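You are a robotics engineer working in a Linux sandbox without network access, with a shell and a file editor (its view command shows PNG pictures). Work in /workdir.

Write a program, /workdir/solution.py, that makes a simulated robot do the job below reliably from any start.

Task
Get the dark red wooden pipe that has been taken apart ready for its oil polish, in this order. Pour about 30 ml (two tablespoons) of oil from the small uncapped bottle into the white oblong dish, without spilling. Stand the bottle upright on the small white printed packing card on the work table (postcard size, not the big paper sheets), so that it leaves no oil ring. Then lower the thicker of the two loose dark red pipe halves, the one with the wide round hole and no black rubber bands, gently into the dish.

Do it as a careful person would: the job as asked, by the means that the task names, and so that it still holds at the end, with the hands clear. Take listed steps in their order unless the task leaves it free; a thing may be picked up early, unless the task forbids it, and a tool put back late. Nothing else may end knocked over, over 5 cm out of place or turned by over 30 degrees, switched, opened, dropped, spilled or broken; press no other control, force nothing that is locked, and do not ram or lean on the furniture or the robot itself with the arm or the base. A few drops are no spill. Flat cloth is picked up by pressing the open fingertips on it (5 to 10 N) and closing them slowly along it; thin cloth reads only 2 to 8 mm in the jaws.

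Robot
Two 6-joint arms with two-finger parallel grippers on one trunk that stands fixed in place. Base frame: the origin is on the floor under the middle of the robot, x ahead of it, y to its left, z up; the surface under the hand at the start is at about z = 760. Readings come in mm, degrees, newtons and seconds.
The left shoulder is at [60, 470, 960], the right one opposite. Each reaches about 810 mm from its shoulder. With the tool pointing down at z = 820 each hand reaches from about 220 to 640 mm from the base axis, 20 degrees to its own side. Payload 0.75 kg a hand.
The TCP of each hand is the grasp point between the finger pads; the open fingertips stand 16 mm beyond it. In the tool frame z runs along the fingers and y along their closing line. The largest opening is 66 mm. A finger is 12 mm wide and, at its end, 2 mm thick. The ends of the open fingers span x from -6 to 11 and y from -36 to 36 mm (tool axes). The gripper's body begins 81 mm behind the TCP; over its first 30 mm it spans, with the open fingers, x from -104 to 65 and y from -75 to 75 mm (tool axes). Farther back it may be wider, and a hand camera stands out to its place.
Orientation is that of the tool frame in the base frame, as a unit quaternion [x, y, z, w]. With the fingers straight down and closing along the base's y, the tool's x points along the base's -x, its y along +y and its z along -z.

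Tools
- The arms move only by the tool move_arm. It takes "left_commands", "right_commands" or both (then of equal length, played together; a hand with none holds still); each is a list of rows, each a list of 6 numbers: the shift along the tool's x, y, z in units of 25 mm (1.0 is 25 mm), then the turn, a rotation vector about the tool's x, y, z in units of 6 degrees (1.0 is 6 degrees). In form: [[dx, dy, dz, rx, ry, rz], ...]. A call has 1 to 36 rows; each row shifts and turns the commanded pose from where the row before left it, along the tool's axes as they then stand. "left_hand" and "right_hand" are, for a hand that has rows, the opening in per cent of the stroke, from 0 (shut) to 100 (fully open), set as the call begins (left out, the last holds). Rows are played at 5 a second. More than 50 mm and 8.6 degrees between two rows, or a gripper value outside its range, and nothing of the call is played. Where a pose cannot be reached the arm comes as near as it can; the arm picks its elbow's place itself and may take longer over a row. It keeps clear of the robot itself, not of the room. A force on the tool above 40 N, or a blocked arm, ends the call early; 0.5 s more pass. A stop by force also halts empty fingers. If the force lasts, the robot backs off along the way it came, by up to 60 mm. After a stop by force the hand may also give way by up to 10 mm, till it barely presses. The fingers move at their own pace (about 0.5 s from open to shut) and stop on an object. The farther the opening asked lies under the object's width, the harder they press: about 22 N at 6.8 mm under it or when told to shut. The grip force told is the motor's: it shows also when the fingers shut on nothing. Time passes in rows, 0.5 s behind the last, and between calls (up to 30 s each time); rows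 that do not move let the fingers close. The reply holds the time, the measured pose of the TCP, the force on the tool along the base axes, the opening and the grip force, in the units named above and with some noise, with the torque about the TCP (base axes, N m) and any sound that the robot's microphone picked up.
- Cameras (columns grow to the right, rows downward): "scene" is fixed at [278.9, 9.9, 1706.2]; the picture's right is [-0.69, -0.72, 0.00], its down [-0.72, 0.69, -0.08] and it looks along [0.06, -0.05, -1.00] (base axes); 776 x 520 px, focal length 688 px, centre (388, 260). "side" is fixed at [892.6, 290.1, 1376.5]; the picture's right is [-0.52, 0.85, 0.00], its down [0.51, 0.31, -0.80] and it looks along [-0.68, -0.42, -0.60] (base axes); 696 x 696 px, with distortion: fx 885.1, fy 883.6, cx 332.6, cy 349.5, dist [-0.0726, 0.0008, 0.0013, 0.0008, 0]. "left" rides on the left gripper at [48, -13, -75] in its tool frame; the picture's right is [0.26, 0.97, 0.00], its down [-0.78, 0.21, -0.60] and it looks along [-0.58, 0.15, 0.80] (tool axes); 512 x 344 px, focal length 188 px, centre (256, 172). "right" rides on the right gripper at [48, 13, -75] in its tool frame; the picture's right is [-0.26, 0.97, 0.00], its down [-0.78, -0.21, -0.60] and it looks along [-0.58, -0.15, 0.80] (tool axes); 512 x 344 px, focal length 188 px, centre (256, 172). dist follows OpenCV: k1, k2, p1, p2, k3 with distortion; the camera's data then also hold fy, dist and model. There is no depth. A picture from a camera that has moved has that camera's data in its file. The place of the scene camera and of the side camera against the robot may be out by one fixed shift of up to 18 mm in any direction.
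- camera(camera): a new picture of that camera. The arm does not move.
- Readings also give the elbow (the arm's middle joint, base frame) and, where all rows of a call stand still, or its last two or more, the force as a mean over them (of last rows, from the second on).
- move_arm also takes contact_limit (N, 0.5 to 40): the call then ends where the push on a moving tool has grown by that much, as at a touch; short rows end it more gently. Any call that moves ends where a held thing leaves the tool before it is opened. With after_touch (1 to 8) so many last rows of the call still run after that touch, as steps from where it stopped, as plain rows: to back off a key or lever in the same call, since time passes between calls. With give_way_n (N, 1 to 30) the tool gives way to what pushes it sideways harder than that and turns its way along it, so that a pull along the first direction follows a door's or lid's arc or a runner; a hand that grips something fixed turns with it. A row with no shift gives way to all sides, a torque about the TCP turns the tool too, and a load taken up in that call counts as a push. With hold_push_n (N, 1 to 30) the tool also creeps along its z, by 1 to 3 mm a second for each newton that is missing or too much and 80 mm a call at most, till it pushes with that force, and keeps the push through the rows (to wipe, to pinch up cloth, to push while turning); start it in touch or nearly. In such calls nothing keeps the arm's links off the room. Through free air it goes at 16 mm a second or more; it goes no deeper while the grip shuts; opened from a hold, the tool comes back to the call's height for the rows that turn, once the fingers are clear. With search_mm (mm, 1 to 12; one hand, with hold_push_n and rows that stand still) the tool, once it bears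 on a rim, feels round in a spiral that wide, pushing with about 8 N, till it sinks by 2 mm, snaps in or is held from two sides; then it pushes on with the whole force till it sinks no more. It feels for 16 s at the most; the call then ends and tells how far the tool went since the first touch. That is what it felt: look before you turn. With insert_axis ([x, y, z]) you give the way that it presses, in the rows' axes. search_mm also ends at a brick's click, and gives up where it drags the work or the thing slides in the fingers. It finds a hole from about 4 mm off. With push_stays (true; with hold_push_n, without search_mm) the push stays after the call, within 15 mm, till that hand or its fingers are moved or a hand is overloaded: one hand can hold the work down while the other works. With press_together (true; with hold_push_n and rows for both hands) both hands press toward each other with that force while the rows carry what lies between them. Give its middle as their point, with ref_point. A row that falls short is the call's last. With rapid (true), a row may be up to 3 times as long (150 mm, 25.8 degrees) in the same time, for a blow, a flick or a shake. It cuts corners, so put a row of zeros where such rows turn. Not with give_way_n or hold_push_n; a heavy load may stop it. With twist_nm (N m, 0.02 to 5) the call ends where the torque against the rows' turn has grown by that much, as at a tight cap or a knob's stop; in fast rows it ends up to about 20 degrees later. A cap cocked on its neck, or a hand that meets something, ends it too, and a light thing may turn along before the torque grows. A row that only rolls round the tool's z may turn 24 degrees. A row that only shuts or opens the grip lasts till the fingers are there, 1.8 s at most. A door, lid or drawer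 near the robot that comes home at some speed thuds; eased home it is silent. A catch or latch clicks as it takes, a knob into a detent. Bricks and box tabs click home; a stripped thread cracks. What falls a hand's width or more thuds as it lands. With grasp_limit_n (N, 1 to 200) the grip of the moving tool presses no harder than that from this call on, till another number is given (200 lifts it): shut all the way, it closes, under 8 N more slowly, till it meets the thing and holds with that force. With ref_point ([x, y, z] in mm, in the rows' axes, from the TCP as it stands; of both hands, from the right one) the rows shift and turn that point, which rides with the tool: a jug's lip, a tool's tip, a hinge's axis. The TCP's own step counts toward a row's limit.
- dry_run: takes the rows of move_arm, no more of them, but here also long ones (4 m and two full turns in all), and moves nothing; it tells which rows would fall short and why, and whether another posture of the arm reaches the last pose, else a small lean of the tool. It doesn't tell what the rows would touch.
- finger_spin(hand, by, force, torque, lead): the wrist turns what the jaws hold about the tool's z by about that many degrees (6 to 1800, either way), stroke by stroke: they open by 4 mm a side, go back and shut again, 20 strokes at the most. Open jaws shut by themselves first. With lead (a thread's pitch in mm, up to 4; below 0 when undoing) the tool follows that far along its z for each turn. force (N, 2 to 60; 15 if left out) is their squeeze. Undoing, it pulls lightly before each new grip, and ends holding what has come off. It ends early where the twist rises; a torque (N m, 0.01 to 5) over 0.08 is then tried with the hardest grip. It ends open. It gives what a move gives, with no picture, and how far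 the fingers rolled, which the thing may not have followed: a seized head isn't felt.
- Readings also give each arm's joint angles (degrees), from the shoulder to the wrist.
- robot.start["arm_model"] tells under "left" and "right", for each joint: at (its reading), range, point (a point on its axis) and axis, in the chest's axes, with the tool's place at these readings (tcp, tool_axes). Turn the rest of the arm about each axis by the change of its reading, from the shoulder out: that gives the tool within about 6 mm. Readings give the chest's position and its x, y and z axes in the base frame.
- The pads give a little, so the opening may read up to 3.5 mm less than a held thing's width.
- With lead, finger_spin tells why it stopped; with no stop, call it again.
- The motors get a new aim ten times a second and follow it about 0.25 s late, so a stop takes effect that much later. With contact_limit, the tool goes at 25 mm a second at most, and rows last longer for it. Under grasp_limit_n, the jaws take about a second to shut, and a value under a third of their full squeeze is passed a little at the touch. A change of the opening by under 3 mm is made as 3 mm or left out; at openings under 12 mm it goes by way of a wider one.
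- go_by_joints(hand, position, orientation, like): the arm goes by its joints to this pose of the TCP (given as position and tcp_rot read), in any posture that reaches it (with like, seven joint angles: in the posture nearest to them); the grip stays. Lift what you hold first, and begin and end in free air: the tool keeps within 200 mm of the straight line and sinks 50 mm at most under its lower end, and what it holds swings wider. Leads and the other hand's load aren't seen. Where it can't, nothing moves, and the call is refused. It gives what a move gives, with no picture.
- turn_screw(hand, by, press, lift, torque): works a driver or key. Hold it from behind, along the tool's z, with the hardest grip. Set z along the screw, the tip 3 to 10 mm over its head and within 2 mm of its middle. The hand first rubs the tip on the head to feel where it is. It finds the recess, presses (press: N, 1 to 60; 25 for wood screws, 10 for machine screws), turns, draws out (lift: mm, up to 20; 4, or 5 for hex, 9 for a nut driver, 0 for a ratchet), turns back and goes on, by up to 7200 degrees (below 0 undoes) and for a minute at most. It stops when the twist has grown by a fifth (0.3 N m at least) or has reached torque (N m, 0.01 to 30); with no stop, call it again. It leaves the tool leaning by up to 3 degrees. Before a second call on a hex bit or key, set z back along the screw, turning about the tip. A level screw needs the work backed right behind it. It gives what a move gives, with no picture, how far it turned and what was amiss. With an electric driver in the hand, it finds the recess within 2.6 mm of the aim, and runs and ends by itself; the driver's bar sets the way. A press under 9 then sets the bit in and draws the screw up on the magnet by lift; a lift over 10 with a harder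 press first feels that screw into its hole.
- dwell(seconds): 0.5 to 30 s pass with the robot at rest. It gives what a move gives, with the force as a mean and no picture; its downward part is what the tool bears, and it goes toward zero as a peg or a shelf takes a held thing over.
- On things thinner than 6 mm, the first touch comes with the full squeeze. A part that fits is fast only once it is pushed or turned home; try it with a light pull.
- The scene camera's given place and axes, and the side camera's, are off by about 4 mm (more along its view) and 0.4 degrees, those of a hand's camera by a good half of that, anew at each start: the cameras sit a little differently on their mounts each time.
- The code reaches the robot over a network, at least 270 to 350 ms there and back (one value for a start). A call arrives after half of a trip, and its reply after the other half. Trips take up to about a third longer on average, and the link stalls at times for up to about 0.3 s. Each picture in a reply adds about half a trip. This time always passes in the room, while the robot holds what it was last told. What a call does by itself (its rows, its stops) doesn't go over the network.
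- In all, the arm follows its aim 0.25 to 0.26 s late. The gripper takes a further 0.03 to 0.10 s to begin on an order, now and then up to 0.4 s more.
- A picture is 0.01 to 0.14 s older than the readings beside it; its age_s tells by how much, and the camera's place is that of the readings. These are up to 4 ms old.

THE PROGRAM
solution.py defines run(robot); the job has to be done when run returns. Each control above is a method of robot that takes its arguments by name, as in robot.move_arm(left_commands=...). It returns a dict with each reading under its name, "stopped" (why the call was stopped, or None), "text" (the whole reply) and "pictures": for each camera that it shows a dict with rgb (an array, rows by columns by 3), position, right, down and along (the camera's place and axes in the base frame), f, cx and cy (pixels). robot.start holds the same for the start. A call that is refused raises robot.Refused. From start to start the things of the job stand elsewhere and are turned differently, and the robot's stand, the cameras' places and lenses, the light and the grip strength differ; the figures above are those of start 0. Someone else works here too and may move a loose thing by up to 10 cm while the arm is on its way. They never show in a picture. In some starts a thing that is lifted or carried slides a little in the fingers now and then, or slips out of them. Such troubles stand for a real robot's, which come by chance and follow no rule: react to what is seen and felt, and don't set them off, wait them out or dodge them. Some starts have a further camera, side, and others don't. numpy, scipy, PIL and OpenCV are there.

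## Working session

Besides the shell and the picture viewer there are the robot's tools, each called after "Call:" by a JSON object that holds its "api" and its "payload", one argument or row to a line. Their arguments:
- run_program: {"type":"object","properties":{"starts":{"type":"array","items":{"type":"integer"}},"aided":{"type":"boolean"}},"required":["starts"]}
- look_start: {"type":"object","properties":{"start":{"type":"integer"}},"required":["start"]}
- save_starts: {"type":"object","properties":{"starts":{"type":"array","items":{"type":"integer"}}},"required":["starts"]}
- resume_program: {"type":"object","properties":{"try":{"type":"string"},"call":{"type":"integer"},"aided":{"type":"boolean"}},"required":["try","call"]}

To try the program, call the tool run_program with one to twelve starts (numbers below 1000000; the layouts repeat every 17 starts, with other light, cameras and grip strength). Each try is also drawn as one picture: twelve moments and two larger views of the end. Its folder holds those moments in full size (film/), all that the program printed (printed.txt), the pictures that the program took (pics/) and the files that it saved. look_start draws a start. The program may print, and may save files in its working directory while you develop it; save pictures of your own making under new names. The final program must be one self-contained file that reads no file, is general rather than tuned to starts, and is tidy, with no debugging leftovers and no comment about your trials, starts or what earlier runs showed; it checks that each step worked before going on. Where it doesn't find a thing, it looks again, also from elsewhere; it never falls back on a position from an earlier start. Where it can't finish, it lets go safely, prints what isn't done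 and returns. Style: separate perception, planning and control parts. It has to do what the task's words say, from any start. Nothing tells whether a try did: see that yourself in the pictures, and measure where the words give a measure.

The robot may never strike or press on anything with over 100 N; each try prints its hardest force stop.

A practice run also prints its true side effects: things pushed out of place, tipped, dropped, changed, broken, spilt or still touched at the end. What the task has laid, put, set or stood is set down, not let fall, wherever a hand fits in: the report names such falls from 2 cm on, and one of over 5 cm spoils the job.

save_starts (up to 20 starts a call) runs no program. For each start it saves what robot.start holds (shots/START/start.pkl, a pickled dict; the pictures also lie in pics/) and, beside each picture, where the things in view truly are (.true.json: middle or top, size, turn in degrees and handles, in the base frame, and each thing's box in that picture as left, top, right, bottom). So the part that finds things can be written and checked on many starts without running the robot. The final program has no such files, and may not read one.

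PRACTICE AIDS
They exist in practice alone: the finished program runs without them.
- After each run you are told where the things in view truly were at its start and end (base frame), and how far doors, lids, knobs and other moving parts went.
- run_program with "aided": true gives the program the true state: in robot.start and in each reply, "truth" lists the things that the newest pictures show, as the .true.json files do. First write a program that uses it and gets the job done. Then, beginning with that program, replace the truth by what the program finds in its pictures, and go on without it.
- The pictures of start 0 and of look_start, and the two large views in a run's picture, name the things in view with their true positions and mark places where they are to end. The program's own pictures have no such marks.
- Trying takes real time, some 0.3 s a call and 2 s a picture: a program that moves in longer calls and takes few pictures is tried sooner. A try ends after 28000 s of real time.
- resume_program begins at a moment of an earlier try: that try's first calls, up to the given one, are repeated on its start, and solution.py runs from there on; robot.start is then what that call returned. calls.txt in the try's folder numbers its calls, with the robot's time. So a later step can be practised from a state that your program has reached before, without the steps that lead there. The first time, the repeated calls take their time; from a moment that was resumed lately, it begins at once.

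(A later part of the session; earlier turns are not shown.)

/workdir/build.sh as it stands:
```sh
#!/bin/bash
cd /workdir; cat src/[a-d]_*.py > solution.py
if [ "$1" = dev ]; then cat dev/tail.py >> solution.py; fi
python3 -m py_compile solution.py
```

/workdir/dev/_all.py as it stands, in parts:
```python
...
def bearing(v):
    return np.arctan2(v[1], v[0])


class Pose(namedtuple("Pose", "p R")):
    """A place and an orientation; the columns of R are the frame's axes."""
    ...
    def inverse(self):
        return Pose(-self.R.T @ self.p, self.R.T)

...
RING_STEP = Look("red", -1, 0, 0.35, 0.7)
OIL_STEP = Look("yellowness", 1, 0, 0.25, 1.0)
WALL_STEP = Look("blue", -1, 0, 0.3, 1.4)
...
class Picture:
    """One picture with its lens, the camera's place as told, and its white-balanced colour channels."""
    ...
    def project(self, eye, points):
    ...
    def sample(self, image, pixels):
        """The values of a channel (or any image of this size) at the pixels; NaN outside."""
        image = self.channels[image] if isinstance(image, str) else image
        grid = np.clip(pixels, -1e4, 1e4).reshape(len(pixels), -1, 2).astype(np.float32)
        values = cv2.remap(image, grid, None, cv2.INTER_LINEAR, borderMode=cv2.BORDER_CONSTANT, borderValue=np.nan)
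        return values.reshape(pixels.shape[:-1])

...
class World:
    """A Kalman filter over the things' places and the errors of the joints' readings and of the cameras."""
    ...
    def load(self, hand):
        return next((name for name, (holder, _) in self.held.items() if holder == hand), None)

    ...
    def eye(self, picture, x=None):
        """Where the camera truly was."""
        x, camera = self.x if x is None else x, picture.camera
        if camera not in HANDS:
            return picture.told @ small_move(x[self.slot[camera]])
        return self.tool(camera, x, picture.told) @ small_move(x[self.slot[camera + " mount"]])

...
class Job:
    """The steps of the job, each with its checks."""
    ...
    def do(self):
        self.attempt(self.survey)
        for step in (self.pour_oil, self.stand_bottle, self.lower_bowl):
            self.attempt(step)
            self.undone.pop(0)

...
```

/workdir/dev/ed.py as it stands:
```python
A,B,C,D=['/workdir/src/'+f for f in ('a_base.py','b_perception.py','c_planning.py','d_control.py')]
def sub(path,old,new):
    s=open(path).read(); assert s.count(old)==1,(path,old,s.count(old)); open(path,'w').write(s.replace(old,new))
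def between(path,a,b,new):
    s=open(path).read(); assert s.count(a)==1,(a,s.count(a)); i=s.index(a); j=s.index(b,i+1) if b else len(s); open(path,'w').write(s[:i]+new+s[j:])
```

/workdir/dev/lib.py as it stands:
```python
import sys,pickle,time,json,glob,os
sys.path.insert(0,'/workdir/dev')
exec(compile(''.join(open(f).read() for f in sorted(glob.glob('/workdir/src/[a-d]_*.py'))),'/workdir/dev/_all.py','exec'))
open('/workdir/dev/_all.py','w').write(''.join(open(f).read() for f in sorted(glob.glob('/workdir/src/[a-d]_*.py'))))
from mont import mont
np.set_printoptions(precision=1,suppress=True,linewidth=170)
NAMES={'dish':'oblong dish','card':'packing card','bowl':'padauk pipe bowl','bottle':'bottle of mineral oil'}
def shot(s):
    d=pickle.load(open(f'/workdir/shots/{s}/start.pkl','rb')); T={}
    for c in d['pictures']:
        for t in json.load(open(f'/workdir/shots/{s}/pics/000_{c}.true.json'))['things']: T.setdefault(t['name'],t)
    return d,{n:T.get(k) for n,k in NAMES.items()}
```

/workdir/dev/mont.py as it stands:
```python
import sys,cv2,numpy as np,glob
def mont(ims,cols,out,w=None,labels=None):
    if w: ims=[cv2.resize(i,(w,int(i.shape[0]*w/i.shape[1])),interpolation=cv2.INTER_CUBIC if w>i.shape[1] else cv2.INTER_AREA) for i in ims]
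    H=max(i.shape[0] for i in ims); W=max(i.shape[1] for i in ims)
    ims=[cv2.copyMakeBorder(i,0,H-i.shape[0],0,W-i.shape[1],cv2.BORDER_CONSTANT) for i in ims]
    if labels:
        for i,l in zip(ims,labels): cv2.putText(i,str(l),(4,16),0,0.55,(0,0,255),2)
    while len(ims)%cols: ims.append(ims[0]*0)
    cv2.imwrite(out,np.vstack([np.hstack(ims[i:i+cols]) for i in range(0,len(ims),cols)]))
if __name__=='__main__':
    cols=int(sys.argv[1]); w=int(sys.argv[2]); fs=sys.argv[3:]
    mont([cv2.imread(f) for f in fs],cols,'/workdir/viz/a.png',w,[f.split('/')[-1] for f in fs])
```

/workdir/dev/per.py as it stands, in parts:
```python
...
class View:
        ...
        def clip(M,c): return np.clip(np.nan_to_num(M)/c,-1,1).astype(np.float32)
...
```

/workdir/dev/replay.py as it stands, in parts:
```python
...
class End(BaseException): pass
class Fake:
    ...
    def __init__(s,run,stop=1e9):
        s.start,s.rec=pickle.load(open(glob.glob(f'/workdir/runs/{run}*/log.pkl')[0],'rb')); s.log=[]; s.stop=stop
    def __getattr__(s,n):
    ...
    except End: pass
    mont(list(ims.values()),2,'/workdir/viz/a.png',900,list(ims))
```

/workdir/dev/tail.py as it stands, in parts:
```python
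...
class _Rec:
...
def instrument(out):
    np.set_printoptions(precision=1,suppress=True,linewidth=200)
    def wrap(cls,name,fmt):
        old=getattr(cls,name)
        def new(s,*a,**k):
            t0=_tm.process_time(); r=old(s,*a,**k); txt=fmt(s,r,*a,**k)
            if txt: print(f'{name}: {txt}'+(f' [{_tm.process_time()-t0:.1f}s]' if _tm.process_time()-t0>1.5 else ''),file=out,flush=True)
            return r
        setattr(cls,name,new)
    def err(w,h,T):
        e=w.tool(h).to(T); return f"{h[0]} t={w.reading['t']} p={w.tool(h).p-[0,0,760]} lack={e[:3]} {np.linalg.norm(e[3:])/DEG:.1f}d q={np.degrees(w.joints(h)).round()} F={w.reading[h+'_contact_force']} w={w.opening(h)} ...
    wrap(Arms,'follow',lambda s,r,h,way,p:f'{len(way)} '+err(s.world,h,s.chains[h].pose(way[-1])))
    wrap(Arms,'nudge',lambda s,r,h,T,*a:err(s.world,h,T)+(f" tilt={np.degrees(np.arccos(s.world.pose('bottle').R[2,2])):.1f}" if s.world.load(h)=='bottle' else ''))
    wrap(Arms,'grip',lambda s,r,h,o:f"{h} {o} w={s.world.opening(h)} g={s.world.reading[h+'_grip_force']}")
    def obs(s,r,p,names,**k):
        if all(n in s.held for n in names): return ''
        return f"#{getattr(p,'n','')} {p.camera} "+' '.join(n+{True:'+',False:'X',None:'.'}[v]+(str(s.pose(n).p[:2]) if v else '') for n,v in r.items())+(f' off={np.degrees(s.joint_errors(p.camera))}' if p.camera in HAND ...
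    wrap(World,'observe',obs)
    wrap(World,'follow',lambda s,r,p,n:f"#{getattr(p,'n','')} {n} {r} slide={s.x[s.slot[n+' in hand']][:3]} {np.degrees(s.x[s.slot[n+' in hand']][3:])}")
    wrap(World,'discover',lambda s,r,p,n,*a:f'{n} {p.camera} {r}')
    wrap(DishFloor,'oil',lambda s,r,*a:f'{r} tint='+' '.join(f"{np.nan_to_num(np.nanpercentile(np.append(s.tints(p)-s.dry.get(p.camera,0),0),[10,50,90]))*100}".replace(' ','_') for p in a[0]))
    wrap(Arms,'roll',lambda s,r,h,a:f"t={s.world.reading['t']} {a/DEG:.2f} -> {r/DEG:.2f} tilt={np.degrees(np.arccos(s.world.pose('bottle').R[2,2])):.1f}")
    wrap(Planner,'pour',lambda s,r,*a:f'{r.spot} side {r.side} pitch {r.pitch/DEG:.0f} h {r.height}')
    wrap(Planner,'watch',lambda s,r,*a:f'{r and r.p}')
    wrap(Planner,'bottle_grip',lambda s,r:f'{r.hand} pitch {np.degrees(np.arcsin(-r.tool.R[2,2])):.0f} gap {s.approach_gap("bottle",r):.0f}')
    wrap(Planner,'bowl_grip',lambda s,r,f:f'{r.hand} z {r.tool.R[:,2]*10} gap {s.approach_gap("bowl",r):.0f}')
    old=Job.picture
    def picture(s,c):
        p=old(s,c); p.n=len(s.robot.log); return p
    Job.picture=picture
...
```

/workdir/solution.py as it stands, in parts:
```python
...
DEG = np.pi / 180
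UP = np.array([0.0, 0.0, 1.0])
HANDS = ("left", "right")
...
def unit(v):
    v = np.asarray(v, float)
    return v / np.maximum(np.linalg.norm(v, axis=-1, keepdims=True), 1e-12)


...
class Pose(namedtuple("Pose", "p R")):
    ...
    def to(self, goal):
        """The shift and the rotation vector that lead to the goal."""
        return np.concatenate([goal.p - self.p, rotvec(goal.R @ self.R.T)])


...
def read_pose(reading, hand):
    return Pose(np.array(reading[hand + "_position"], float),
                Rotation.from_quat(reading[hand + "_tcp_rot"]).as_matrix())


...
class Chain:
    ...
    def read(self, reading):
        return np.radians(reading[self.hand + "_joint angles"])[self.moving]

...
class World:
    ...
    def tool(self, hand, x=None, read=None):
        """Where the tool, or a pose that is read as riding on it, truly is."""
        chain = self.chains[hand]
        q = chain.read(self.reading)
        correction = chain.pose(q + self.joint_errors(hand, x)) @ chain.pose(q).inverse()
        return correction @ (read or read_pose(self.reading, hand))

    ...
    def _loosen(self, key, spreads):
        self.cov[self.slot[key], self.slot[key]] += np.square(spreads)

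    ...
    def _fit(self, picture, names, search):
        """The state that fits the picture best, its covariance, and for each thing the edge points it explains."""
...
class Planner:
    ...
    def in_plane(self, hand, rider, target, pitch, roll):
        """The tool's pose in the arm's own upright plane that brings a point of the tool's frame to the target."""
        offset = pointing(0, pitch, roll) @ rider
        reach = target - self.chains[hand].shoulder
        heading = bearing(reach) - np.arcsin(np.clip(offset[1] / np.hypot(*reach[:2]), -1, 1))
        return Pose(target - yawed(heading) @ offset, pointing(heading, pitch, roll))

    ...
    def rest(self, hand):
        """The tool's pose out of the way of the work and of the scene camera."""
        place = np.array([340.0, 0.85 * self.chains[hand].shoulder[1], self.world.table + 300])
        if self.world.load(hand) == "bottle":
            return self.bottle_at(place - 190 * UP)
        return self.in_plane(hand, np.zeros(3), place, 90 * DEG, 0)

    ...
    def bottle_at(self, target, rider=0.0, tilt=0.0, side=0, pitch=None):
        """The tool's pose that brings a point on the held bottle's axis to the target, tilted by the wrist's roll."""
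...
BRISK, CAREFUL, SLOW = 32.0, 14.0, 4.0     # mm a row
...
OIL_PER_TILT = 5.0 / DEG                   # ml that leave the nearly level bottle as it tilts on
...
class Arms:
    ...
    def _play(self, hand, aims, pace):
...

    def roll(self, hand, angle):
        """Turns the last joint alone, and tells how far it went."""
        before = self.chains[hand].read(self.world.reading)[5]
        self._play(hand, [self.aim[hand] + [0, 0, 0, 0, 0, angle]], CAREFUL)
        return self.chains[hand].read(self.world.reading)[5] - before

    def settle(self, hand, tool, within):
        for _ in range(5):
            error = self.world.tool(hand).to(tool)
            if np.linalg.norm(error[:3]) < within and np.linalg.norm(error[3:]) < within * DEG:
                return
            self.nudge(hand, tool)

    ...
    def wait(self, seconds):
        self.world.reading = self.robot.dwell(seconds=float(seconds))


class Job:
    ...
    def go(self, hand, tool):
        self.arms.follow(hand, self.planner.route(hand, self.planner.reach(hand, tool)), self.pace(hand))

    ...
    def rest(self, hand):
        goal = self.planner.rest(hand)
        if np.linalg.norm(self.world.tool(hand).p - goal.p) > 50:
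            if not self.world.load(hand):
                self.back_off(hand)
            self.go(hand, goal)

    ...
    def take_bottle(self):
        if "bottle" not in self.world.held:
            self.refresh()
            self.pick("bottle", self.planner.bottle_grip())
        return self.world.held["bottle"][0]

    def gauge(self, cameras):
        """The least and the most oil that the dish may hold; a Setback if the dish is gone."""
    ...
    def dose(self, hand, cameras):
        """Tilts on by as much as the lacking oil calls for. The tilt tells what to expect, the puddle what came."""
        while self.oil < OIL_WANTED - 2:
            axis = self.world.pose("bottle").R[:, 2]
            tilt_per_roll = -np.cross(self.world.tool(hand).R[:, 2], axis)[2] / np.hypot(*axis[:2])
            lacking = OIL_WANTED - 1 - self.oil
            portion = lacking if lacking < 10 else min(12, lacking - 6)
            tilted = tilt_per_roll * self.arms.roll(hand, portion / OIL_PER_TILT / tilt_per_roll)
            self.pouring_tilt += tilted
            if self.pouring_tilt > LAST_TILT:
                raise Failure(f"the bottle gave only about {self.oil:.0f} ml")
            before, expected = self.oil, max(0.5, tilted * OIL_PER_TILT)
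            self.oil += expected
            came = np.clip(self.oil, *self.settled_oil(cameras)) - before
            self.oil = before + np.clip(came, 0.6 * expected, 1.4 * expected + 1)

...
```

```bash
cd /workdir; cat > dev/dose.py <<'E'
import sys,re,glob
for run in sys.argv[1:]:
  for d in sorted(glob.glob(f'/workdir/runs/{run}*')):
    out=[]; tilt=0
    for l in open(d+'/dbg.txt'):
        m=re.match(r'nudge: . t=([\d.]+).*tilt=([\d.]+)',l)
        if m: tilt=float(m[2]); new=True
        m=re.match(r'roll: t=([\d.]+) (\S+) -> (\S+) tilt=(\S+)',l)
        if m: out.append(f'| roll {m[2]}>{m[3]} {m[4]}d:'); tilt=0
        if l.startswith('follow:') and 't=' in l: tilt=-1
        m=re.match(r'oil: \[\s*([\d.]+)\s+([\d.]+)\s*\] tint=(.*)',l)
        if m:
            last=m[3]
            if float(m[1])>.25: out.append((f'{tilt:.1f}d:' if tilt>0 else 'up:' if tilt<0 else '')+f'{float(m[1]):.1f}'+(f'-{float(m[2]):.0f}' if float(m[2])-float(m[1])>1.5 else '')); tilt=0
    print(d.split('/')[-1],' '.join(out),re.sub('_+',' ',last))
E
python3 dev/dose.py 011
```

```text
011_start17 84.1d:0.9 85.9d:5.9 11.4 15.0 15.8 | roll -1.80>-1.70 87.3d: 18.1 19.7 20.3 | roll -2.17>-3.20 89.2d: 21.7 23.8 26.4 up:35.0 [ 7.4 10.7 12.6] [ 7.8 11.8 13. ]
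011_start18 81.9d:0.6 84.1d:5.1 10.9 12.9 14.2 | roll -2.13>-2.20 85.9d: 17.9 21.1 23.5 | roll -1.35>-1.70 87.4d: 26.6 30.2 up:33.0 [ 1.8 18.2 20.3] [12.8 19.5 21.3]
011_start21 86.2d:1.8 7.0 8.2 9.9 | roll 2.98>1.60 88.3d: 14.8 16.9 18.2 | roll 1.20>1.00 89.4d: 19.4 20.6-27 21.3-27 | roll 1.71>4.00 90.9d: 20.6-27 20.6-27 33.0 up:33.3 [ 7. 10.6 11.9] [ 7.7 10.6 12.7]
011_start22 83.9d:0.5 86.0d:3.7 8.8 13.3 15.3 | roll 1.88>1.60 87.2d: 16.5-28 16.8-28 16.7-28 | roll 1.76>2.00 88.8d: 17.3-28 17.4-29 17.3-28 up:24.7 [ 1.1 19.2 21.9] [ 3.8 24.8 27.5]
011_start26 84.0d:0.5 85.9d:5.3 12.0 14.6 14.7 | roll -2.02>-1.60 87.5d: 17.5 19.4 20.0 | roll -2.19>-2.40 89.4d: 22.1 24.8 33.0 up:33.7 [ 8.3 10.6 11.5] [ 6.4 11. 12. ]
011_start33 84.2d:4.7 8.9 11.1 12.6 | roll 2.55>3.40 86.3d: 16.9 19.8 21.1 | roll 1.88>2.70 87.7d: 23.4 28.1 30.0 up:32.8 [ 3. 17.9 20. ] [ 8.3 21.8 24. ]
```

View /workdir/runs/011_start21/film.png

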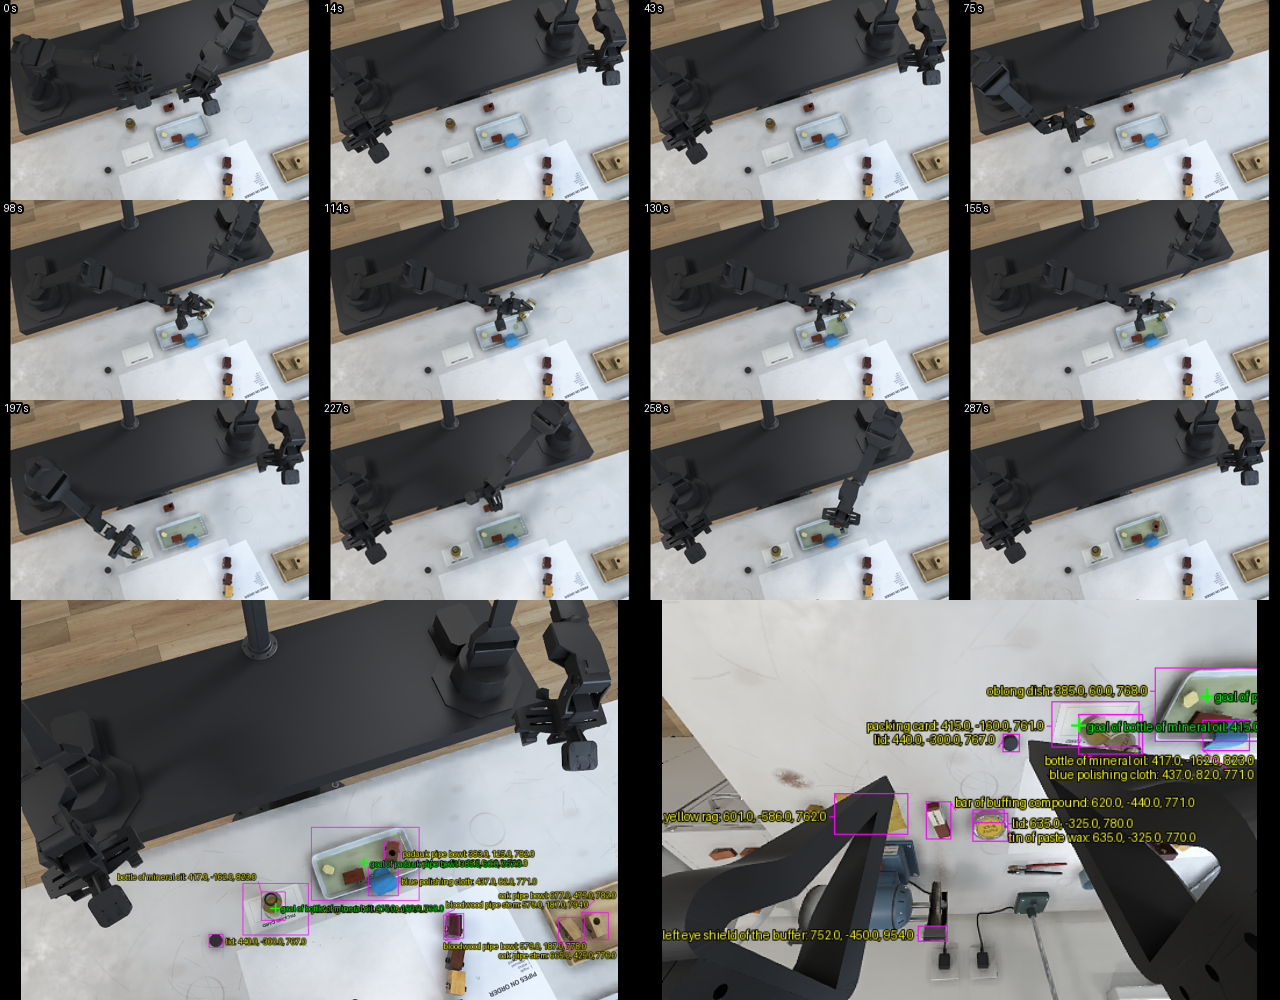

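```bash
cd /workdir/dev; cat >> tail.py <<'E'
_take=World.follow
def _follow(s,p,n):
    r=_take(s,p,n)
    if n=='bottle' and r:
        pose=s.pose(n); e=pose.inverse()@s.eye(p); _LEVELS.append((getattr(p,'n',0),tuple(e),pose.R[2,2]))
        if 'replay' not in _sys.argv[0] and len(_sys.argv)<2 or 1: _pk.dump(_LEVELS,open(_LEVELFILE,'wb'))
    return r
_LEVELS=[]; _LEVELFILE='levels.pkl'; World.follow=_follow
E
cat > t18.py <<'E'
"""replay to get the bottle-relative camera poses (for runs that did not save them)"""
from replay import *
for RUN in sys.argv[1:]:
    f=Fake(RUN); L=[]; old=World.follow
    def follow(s,p,n):
        r=old(s,p,n)
        if n=='bottle' and r: pose=s.pose(n); L.append((len(f.log),tuple(pose.inverse()@s.eye(p)),pose.R[2,2]))
        if n=='bowl': raise End()
        return r
    World.follow=follow
    try: Job(f).do()
    except End: pass
    World.follow=old
    pickle.dump(L,open(glob.glob(f'/workdir/runs/{RUN}*')[0]+'/levels.pkl','wb'))
E
cp -r ../src /tmp/src_011; (python3 t18.py 011_start17 011_start18 011_start21 & python3 t18.py 011_start22 011_start26 011_start33; wait)
cat > level.py <<'E'
from lib import *
ims={}
for d in sorted(sum((glob.glob(f'/workdir/runs/{r}*') for r in sys.argv[1:]),[])):
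    st,rec=pickle.load(open(d+'/log.pkl','rb')); L=[l for l in pickle.load(open(d+'/levels.pkl','rb')) if l[2]>.985]
    for n,e,up in (L[0],L[-1]):
        m,k,r=rec[n-1]; data=r['pictures'][k['camera']]; p=Picture(k['camera'],data); eye=Pose(*e)
        a=bearing(eye.p)+np.linspace(-1.25,1.25,150); h=np.arange(95,0,-.25)
        pts=np.stack(np.broadcast_arrays(21.4*np.cos(a)[None],21.4*np.sin(a)[None],h[:,None]),-1)
        g=p.project(eye,pts).astype(np.float32); im=cv2.remap(np.ascontiguousarray(data['rgb'][:,:,::-1]),g,None,cv2.INTER_CUBIC)
        im=np.ascontiguousarray(np.clip(im*1.4,0,255).astype(np.uint8))
        for z in range(10,95,10): y=int((95-z)*4); cv2.line(im,(0,y),(8,y),(255,0,0)); cv2.putText(im,str(z),(9,y+4),0,.35,(255,0,0))
        ims[d.split('start')[1]+f' {eye.p[2]:.0f} #{n}']=im
mont(list(ims.values()),12,'/workdir/viz/a.png',None,list(ims))
E
python3 level.py 011
```

```text
The dish holds about 28 ml of oil.
The dish holds about 30 ml of oil.
The dish holds about 33 ml of oil.
Trying again, as the bottle slid in the fingers.
The dish holds about 29 ml of oil.
The dish holds about 33 ml of oil.
The dish holds about 30 ml of oil.
```

View /workdir/viz/a.png

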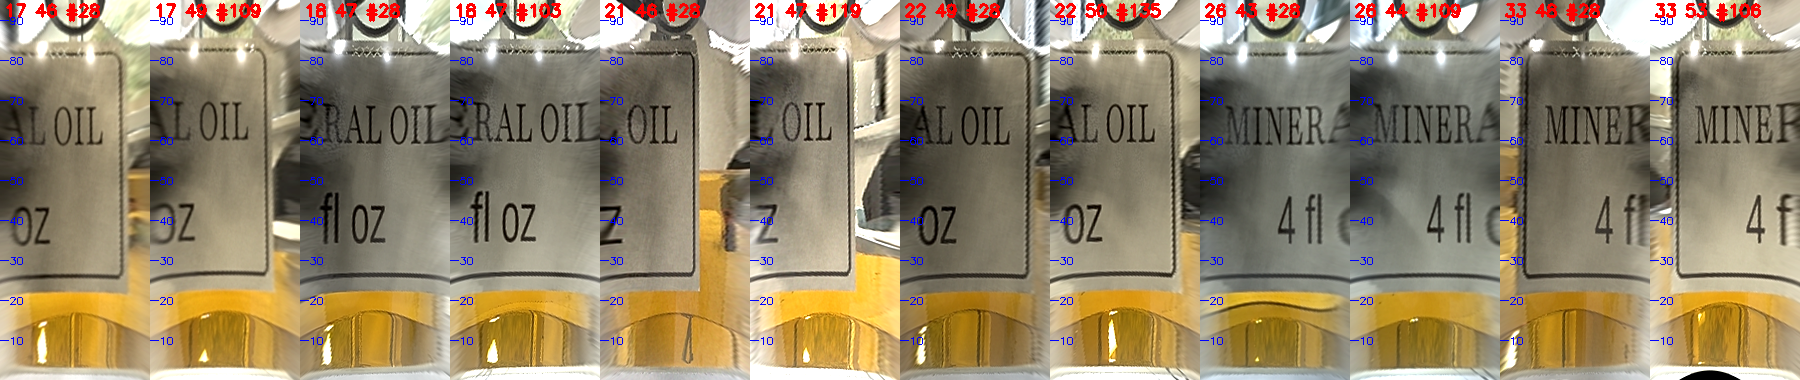

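```bash
cd /workdir/dev; cat > level.py <<'E'
"""unrolled wall of the held bottle before and after the pour; only the side strip that shows the most oil"""
from lib import *
ims={}
for d in sorted(sum((glob.glob(f'/workdir/runs/{r}*') for r in sys.argv[1:]),[])):
    if not os.path.exists(d+'/levels.pkl'): continue
    st,rec=pickle.load(open(d+'/log.pkl','rb')); L=[l for l in pickle.load(open(d+'/levels.pkl','rb')) if l[2]>.985]; mid=None
    for n,e,up in (L[0],L[-1]):
        m,k,r=rec[n-1]; data=r['pictures'][k['camera']]; p=Picture(k['camera'],data); eye=Pose(*e)
        def grid(a,h): a=bearing(eye.p)+a; return p.project(eye,np.stack(np.broadcast_arrays(21.4*np.cos(a)[None],21.4*np.sin(a)[None],h[:,None]),-1)).astype(np.float32)
        if mid is None:
            a=np.linspace(-1.25,1.25,26); y=np.nan_to_num(p.sample('yellowness',grid(a,np.arange(28,40.)))).mean(0)>.6
            if not y.any(): print(d,'label hides the level'); break
            mid=np.clip(np.median(a[y]),-.9,.9)
        im=cv2.remap(np.ascontiguousarray(data['rgb'][:,:,::-1]),grid(mid+np.linspace(-.5,.5,130),np.arange(72,20,-.125)),None,cv2.INTER_CUBIC)
        im=np.ascontiguousarray(np.clip(im*1.3,0,255).astype(np.uint8))
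        for z in range(25,70,5): y=int((72-z)*8); cv2.line(im,(20,y),(130,y),(255,0,0)) if z%10==0 else cv2.line(im,(55,y),(75,y),(255,0,0)); cv2.putText(im,str(z),(1,y+4),0,.4,(255,0,0))
        ims[d.split('start')[1]+f' e{eye.p[2]:.0f} #{n}']=im
mont(list(ims.values()),min(14,len(ims)),'/workdir/viz/a.png',None,list(ims))
E
python3 level.py 011; cat t12.py
```

```text
/workdir/runs/011_start17 label hides the level
/workdir/runs/011_start18 label hides the level
/workdir/runs/011_start22 label hides the level
/workdir/runs/011_start26 label hides the level
/workdir/runs/011_start33 label hides the level
"""tint maps of each gauge reading"""
from replay import *
f=Fake(sys.argv[1]); ims=[]; labels=[]
old=DishFloor.oil
def oil(s,pictures,source):
    r=old(s,pictures,source); row=[]
    for p in pictures:
        t=s.tints(p)-s.dry.get(p.camera,np.nan); im=cv2.applyColorMap(np.clip(np.nan_to_num(t)*600+30,0,255).astype(np.uint8),cv2.COLORMAP_VIRIDIS); im[np.isnan(t)]=60; im[~s.floor]=0
        px=p.project(s.world.eye(p),s.world.pose('dish').apply(s.cells)).astype(np.float32); raw=cv2.remap(np.ascontiguousarray(p.rgb[:,:,::-1]),px,None,cv2.INTER_LINEAR)
        u=np.rint((source[:2]-s.cells[0,0,:2])/2).astype(int); cv2.circle(im,tuple(u),1,(0,0,255),-1)
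        row+=[raw,im]
    if r[1]>0 or not ims: ims.append(cv2.resize(np.hstack(row)[10:-10],None,fx=3,fy=3,interpolation=cv2.INTER_NEAREST)); labels.append(f"{s.world.reading['t']} {r.round(1)}")
    return r
DishFloor.oil=oil
oi=Picture.__init__
def init(s,c,d): oi(s,c,d); s.rgb=d['rgb']
Picture.__init__=init
def stop(s): raise End()
Job.stand_bottle=stop
try: Job(f).do()
except (End,Failure): pass
mont(ims[-9:],1,'/workdir/viz/a.png',None,labels[-9:])
```

View /workdir/viz/a.png

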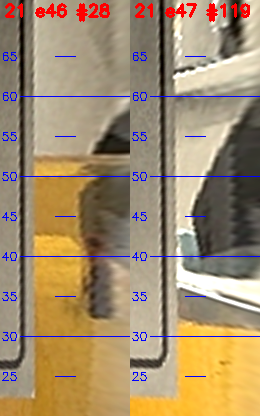

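```bash
cd /workdir/dev; sed -i 's/fx=3,fy=3/fx=2,fy=2/; s/mont(ims\[-9:\],1,.*/ims=ims[-10:]; mont(ims,1,"\/workdir\/viz\/"+(sys.argv[2] if len(sys.argv)>2 else "a")+".png",None,labels[-10:])/' t12.py; (python3 t12.py 011_start22 a & python3 t12.py 011_start17 b; wait); python3 -c "
import cv2,numpy as np
a,b=[cv2.imread('/workdir/viz/%s.png'%k) for k in 'ab']; print(a.shape,b.shape); cv2.imwrite('/workdir/viz/a.png',np.hstack([a,b]))"
```

```text
The dish holds about 28 ml of oil.
Trying again, as the bottle slid in the fingers.
The dish holds about 29 ml of oil.
(1060, 1040, 3) (1060, 1040, 3)
```

View /workdir/viz/a.png

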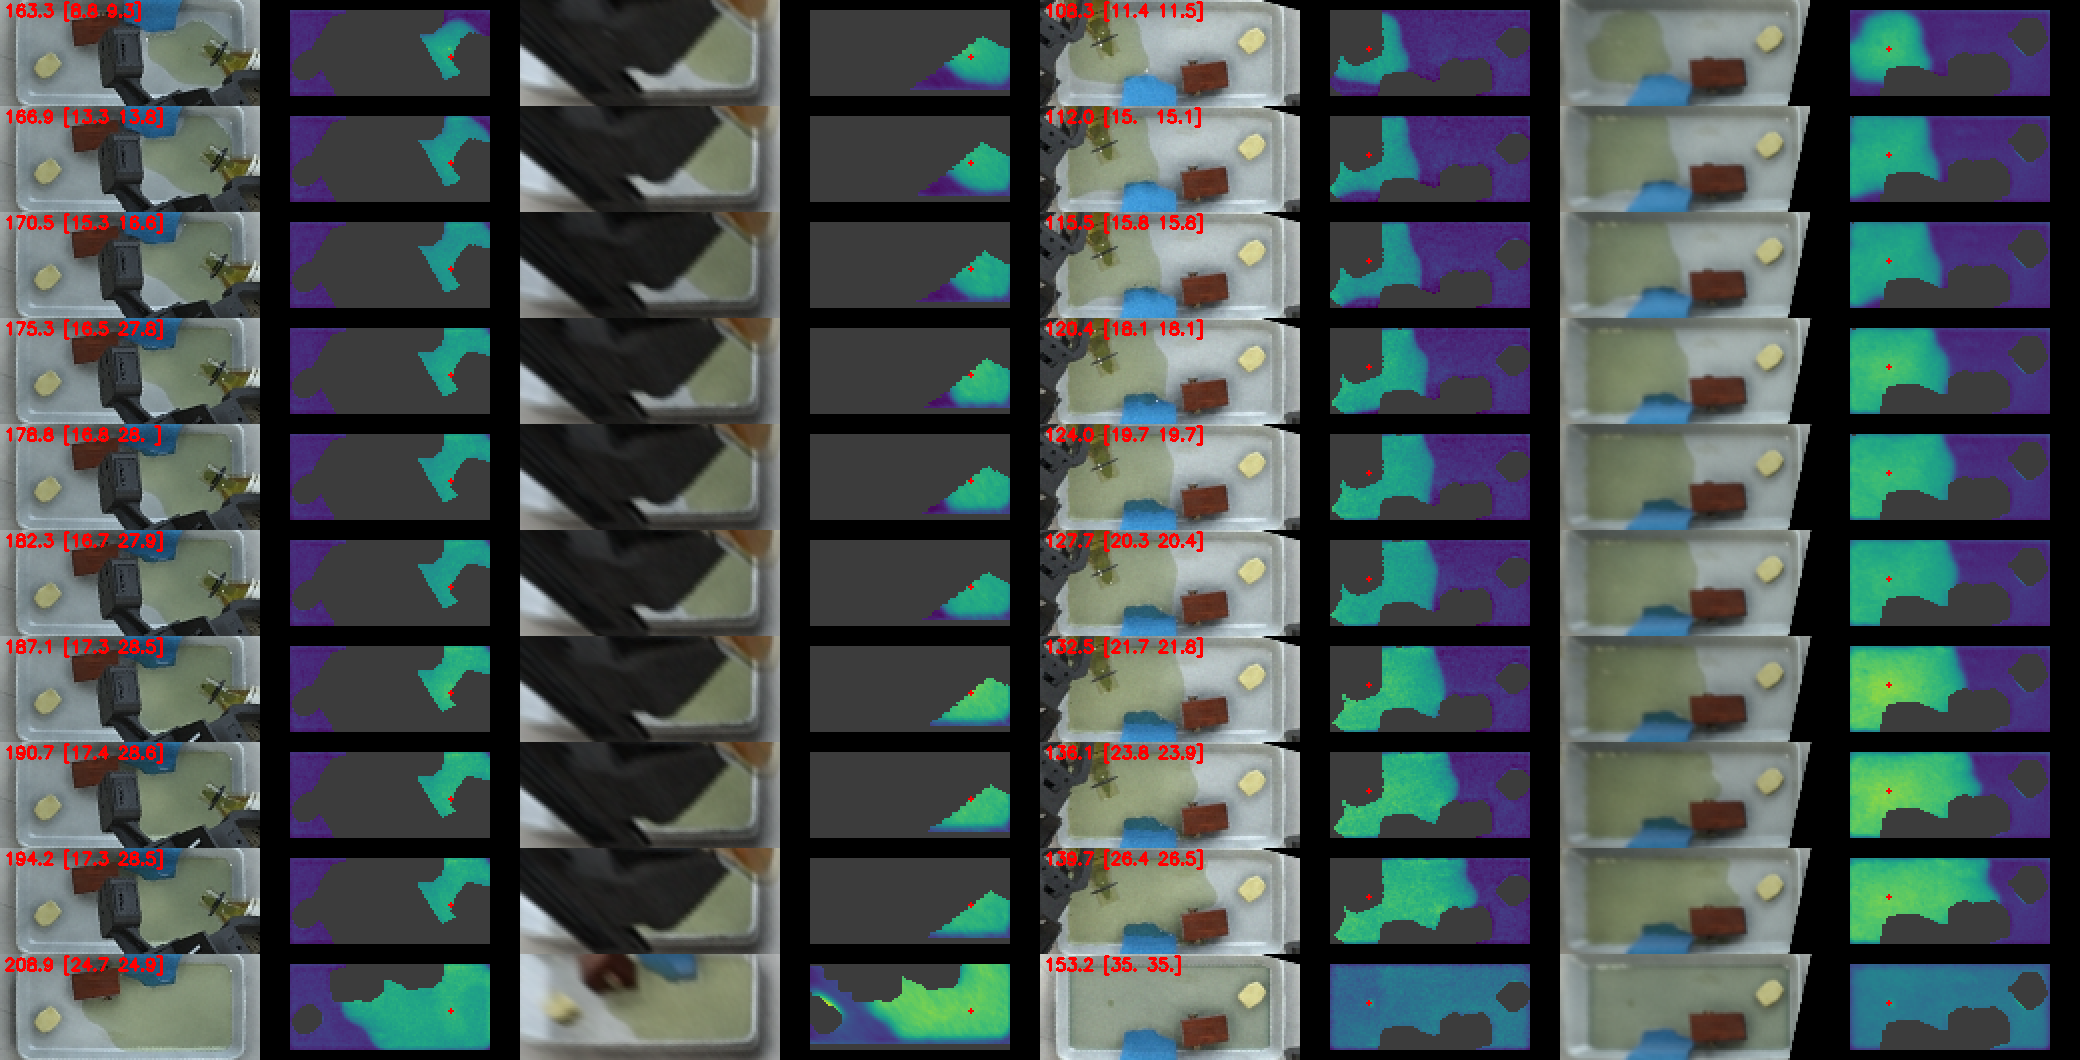

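```bash
cd /workdir/dev; cat > e4.py <<'E'
from ed import *
between(D,"    def roll(self, hand, angle):","    def settle(",'''    def roll(self, hand, angle):
        """Rolls the tool by its last joint alone, and gives the rotation that was read."""
        before = read_pose(self.world.reading, hand)
        self._play(hand, [self.aim[hand] + [0, 0, 0, 0, 0, angle]], CAREFUL)
        return before.to(read_pose(self.world.reading, hand))[3:]

''')
sub(D,'''            axis = self.world.pose("bottle").R[:, 2]
            tilt_per_roll = -np.cross(self.world.tool(hand).R[:, 2], axis)[2] / np.hypot(*axis[:2])
''','''            hinge = unit(np.cross(UP, self.world.pose("bottle").R[:, 2]))
''')
sub(D,'''tilt_per_roll * self.arms.roll(hand, portion / OIL_PER_TILT / tilt_per_roll)''','''hinge @ self.arms.roll(hand, portion / OIL_PER_TILT / (hinge @ self.world.tool(hand).R[:, 2]))''')
sub('tail.py','{r/DEG:.2f}','{np.linalg.norm(r)/DEG:.2f}')
between('tail.py','_take=World.follow',None,'')
E
python3 e4.py; cat > show.py <<'E'

# ---- dev: show the bottle's level to the other hand before and after the pour
_LEVELS=[]; _pour=Job.pour_oil
def _show(s):
    w,pl=s.world,s.planner; hand=s.take_bottle(); other=HANDS[1-HANDS.index(hand)]
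    try:
        s.go(hand,pl.bottle_at(np.array([400.,-20,w.table+110]))); s.arms.settle(hand,pl.bottle_at(np.array([400.,-20,w.table+110])),3.)
        s.go(other,pl.in_plane(other,np.array([48.,0,-75])+175*np.array([-.5,0,.866]),w.pose('bottle').p+15*UP,30*DEG,0)); s.arms.wait(3)
        for cam in (hand,other):
            p=s.picture(cam)
            if cam==hand: w.follow(p,'bottle')
            cov=w.cov.copy(); w._loosen(other+' mount',[3,3,3,0,0,0]); x,_,hits=w._fit(p,['bottle'],True); w.cov=cov
            _LEVELS.append((p.n,tuple(w.pose('bottle',x).inverse()@w.eye(p,x)),cam==hand,s.tipped))
        _pk.dump(_LEVELS,open('levels.pkl','wb')); s.rest(other)
    except Failure as e: print('show:',e)
def _pour_shown(s):
    if not _LEVELS: _show(s)
    _pour(s); _show(s)
    s.arms.wait(10); s.gauge(['scene'])
Job.pour_oil=_pour_shown
E
cd ..; ./build.sh dev; cat dev/show.py >> solution.py; rm -rf /tmp/src_012; cp -r src /tmp/src_012; cd dev; python3 -c "
from lib import *
for s in range(17):
    d,T=shot(s); b=T['bottle']; print(s,round((b['yaw']-90-np.degrees(bearing(np.array([60,-470])-b['centre'][:2]))+180)%360-180),end='; ')"
```

```text
0 -67; 1 -36; 2 -162; 3 -44; 4 -54; 5 -48; 6 -54; 7 168; 8 -58; 9 31; 10 0; 11 -130; 12 -54; 13 15; 14 -30; 15 98; 16 60; 
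```

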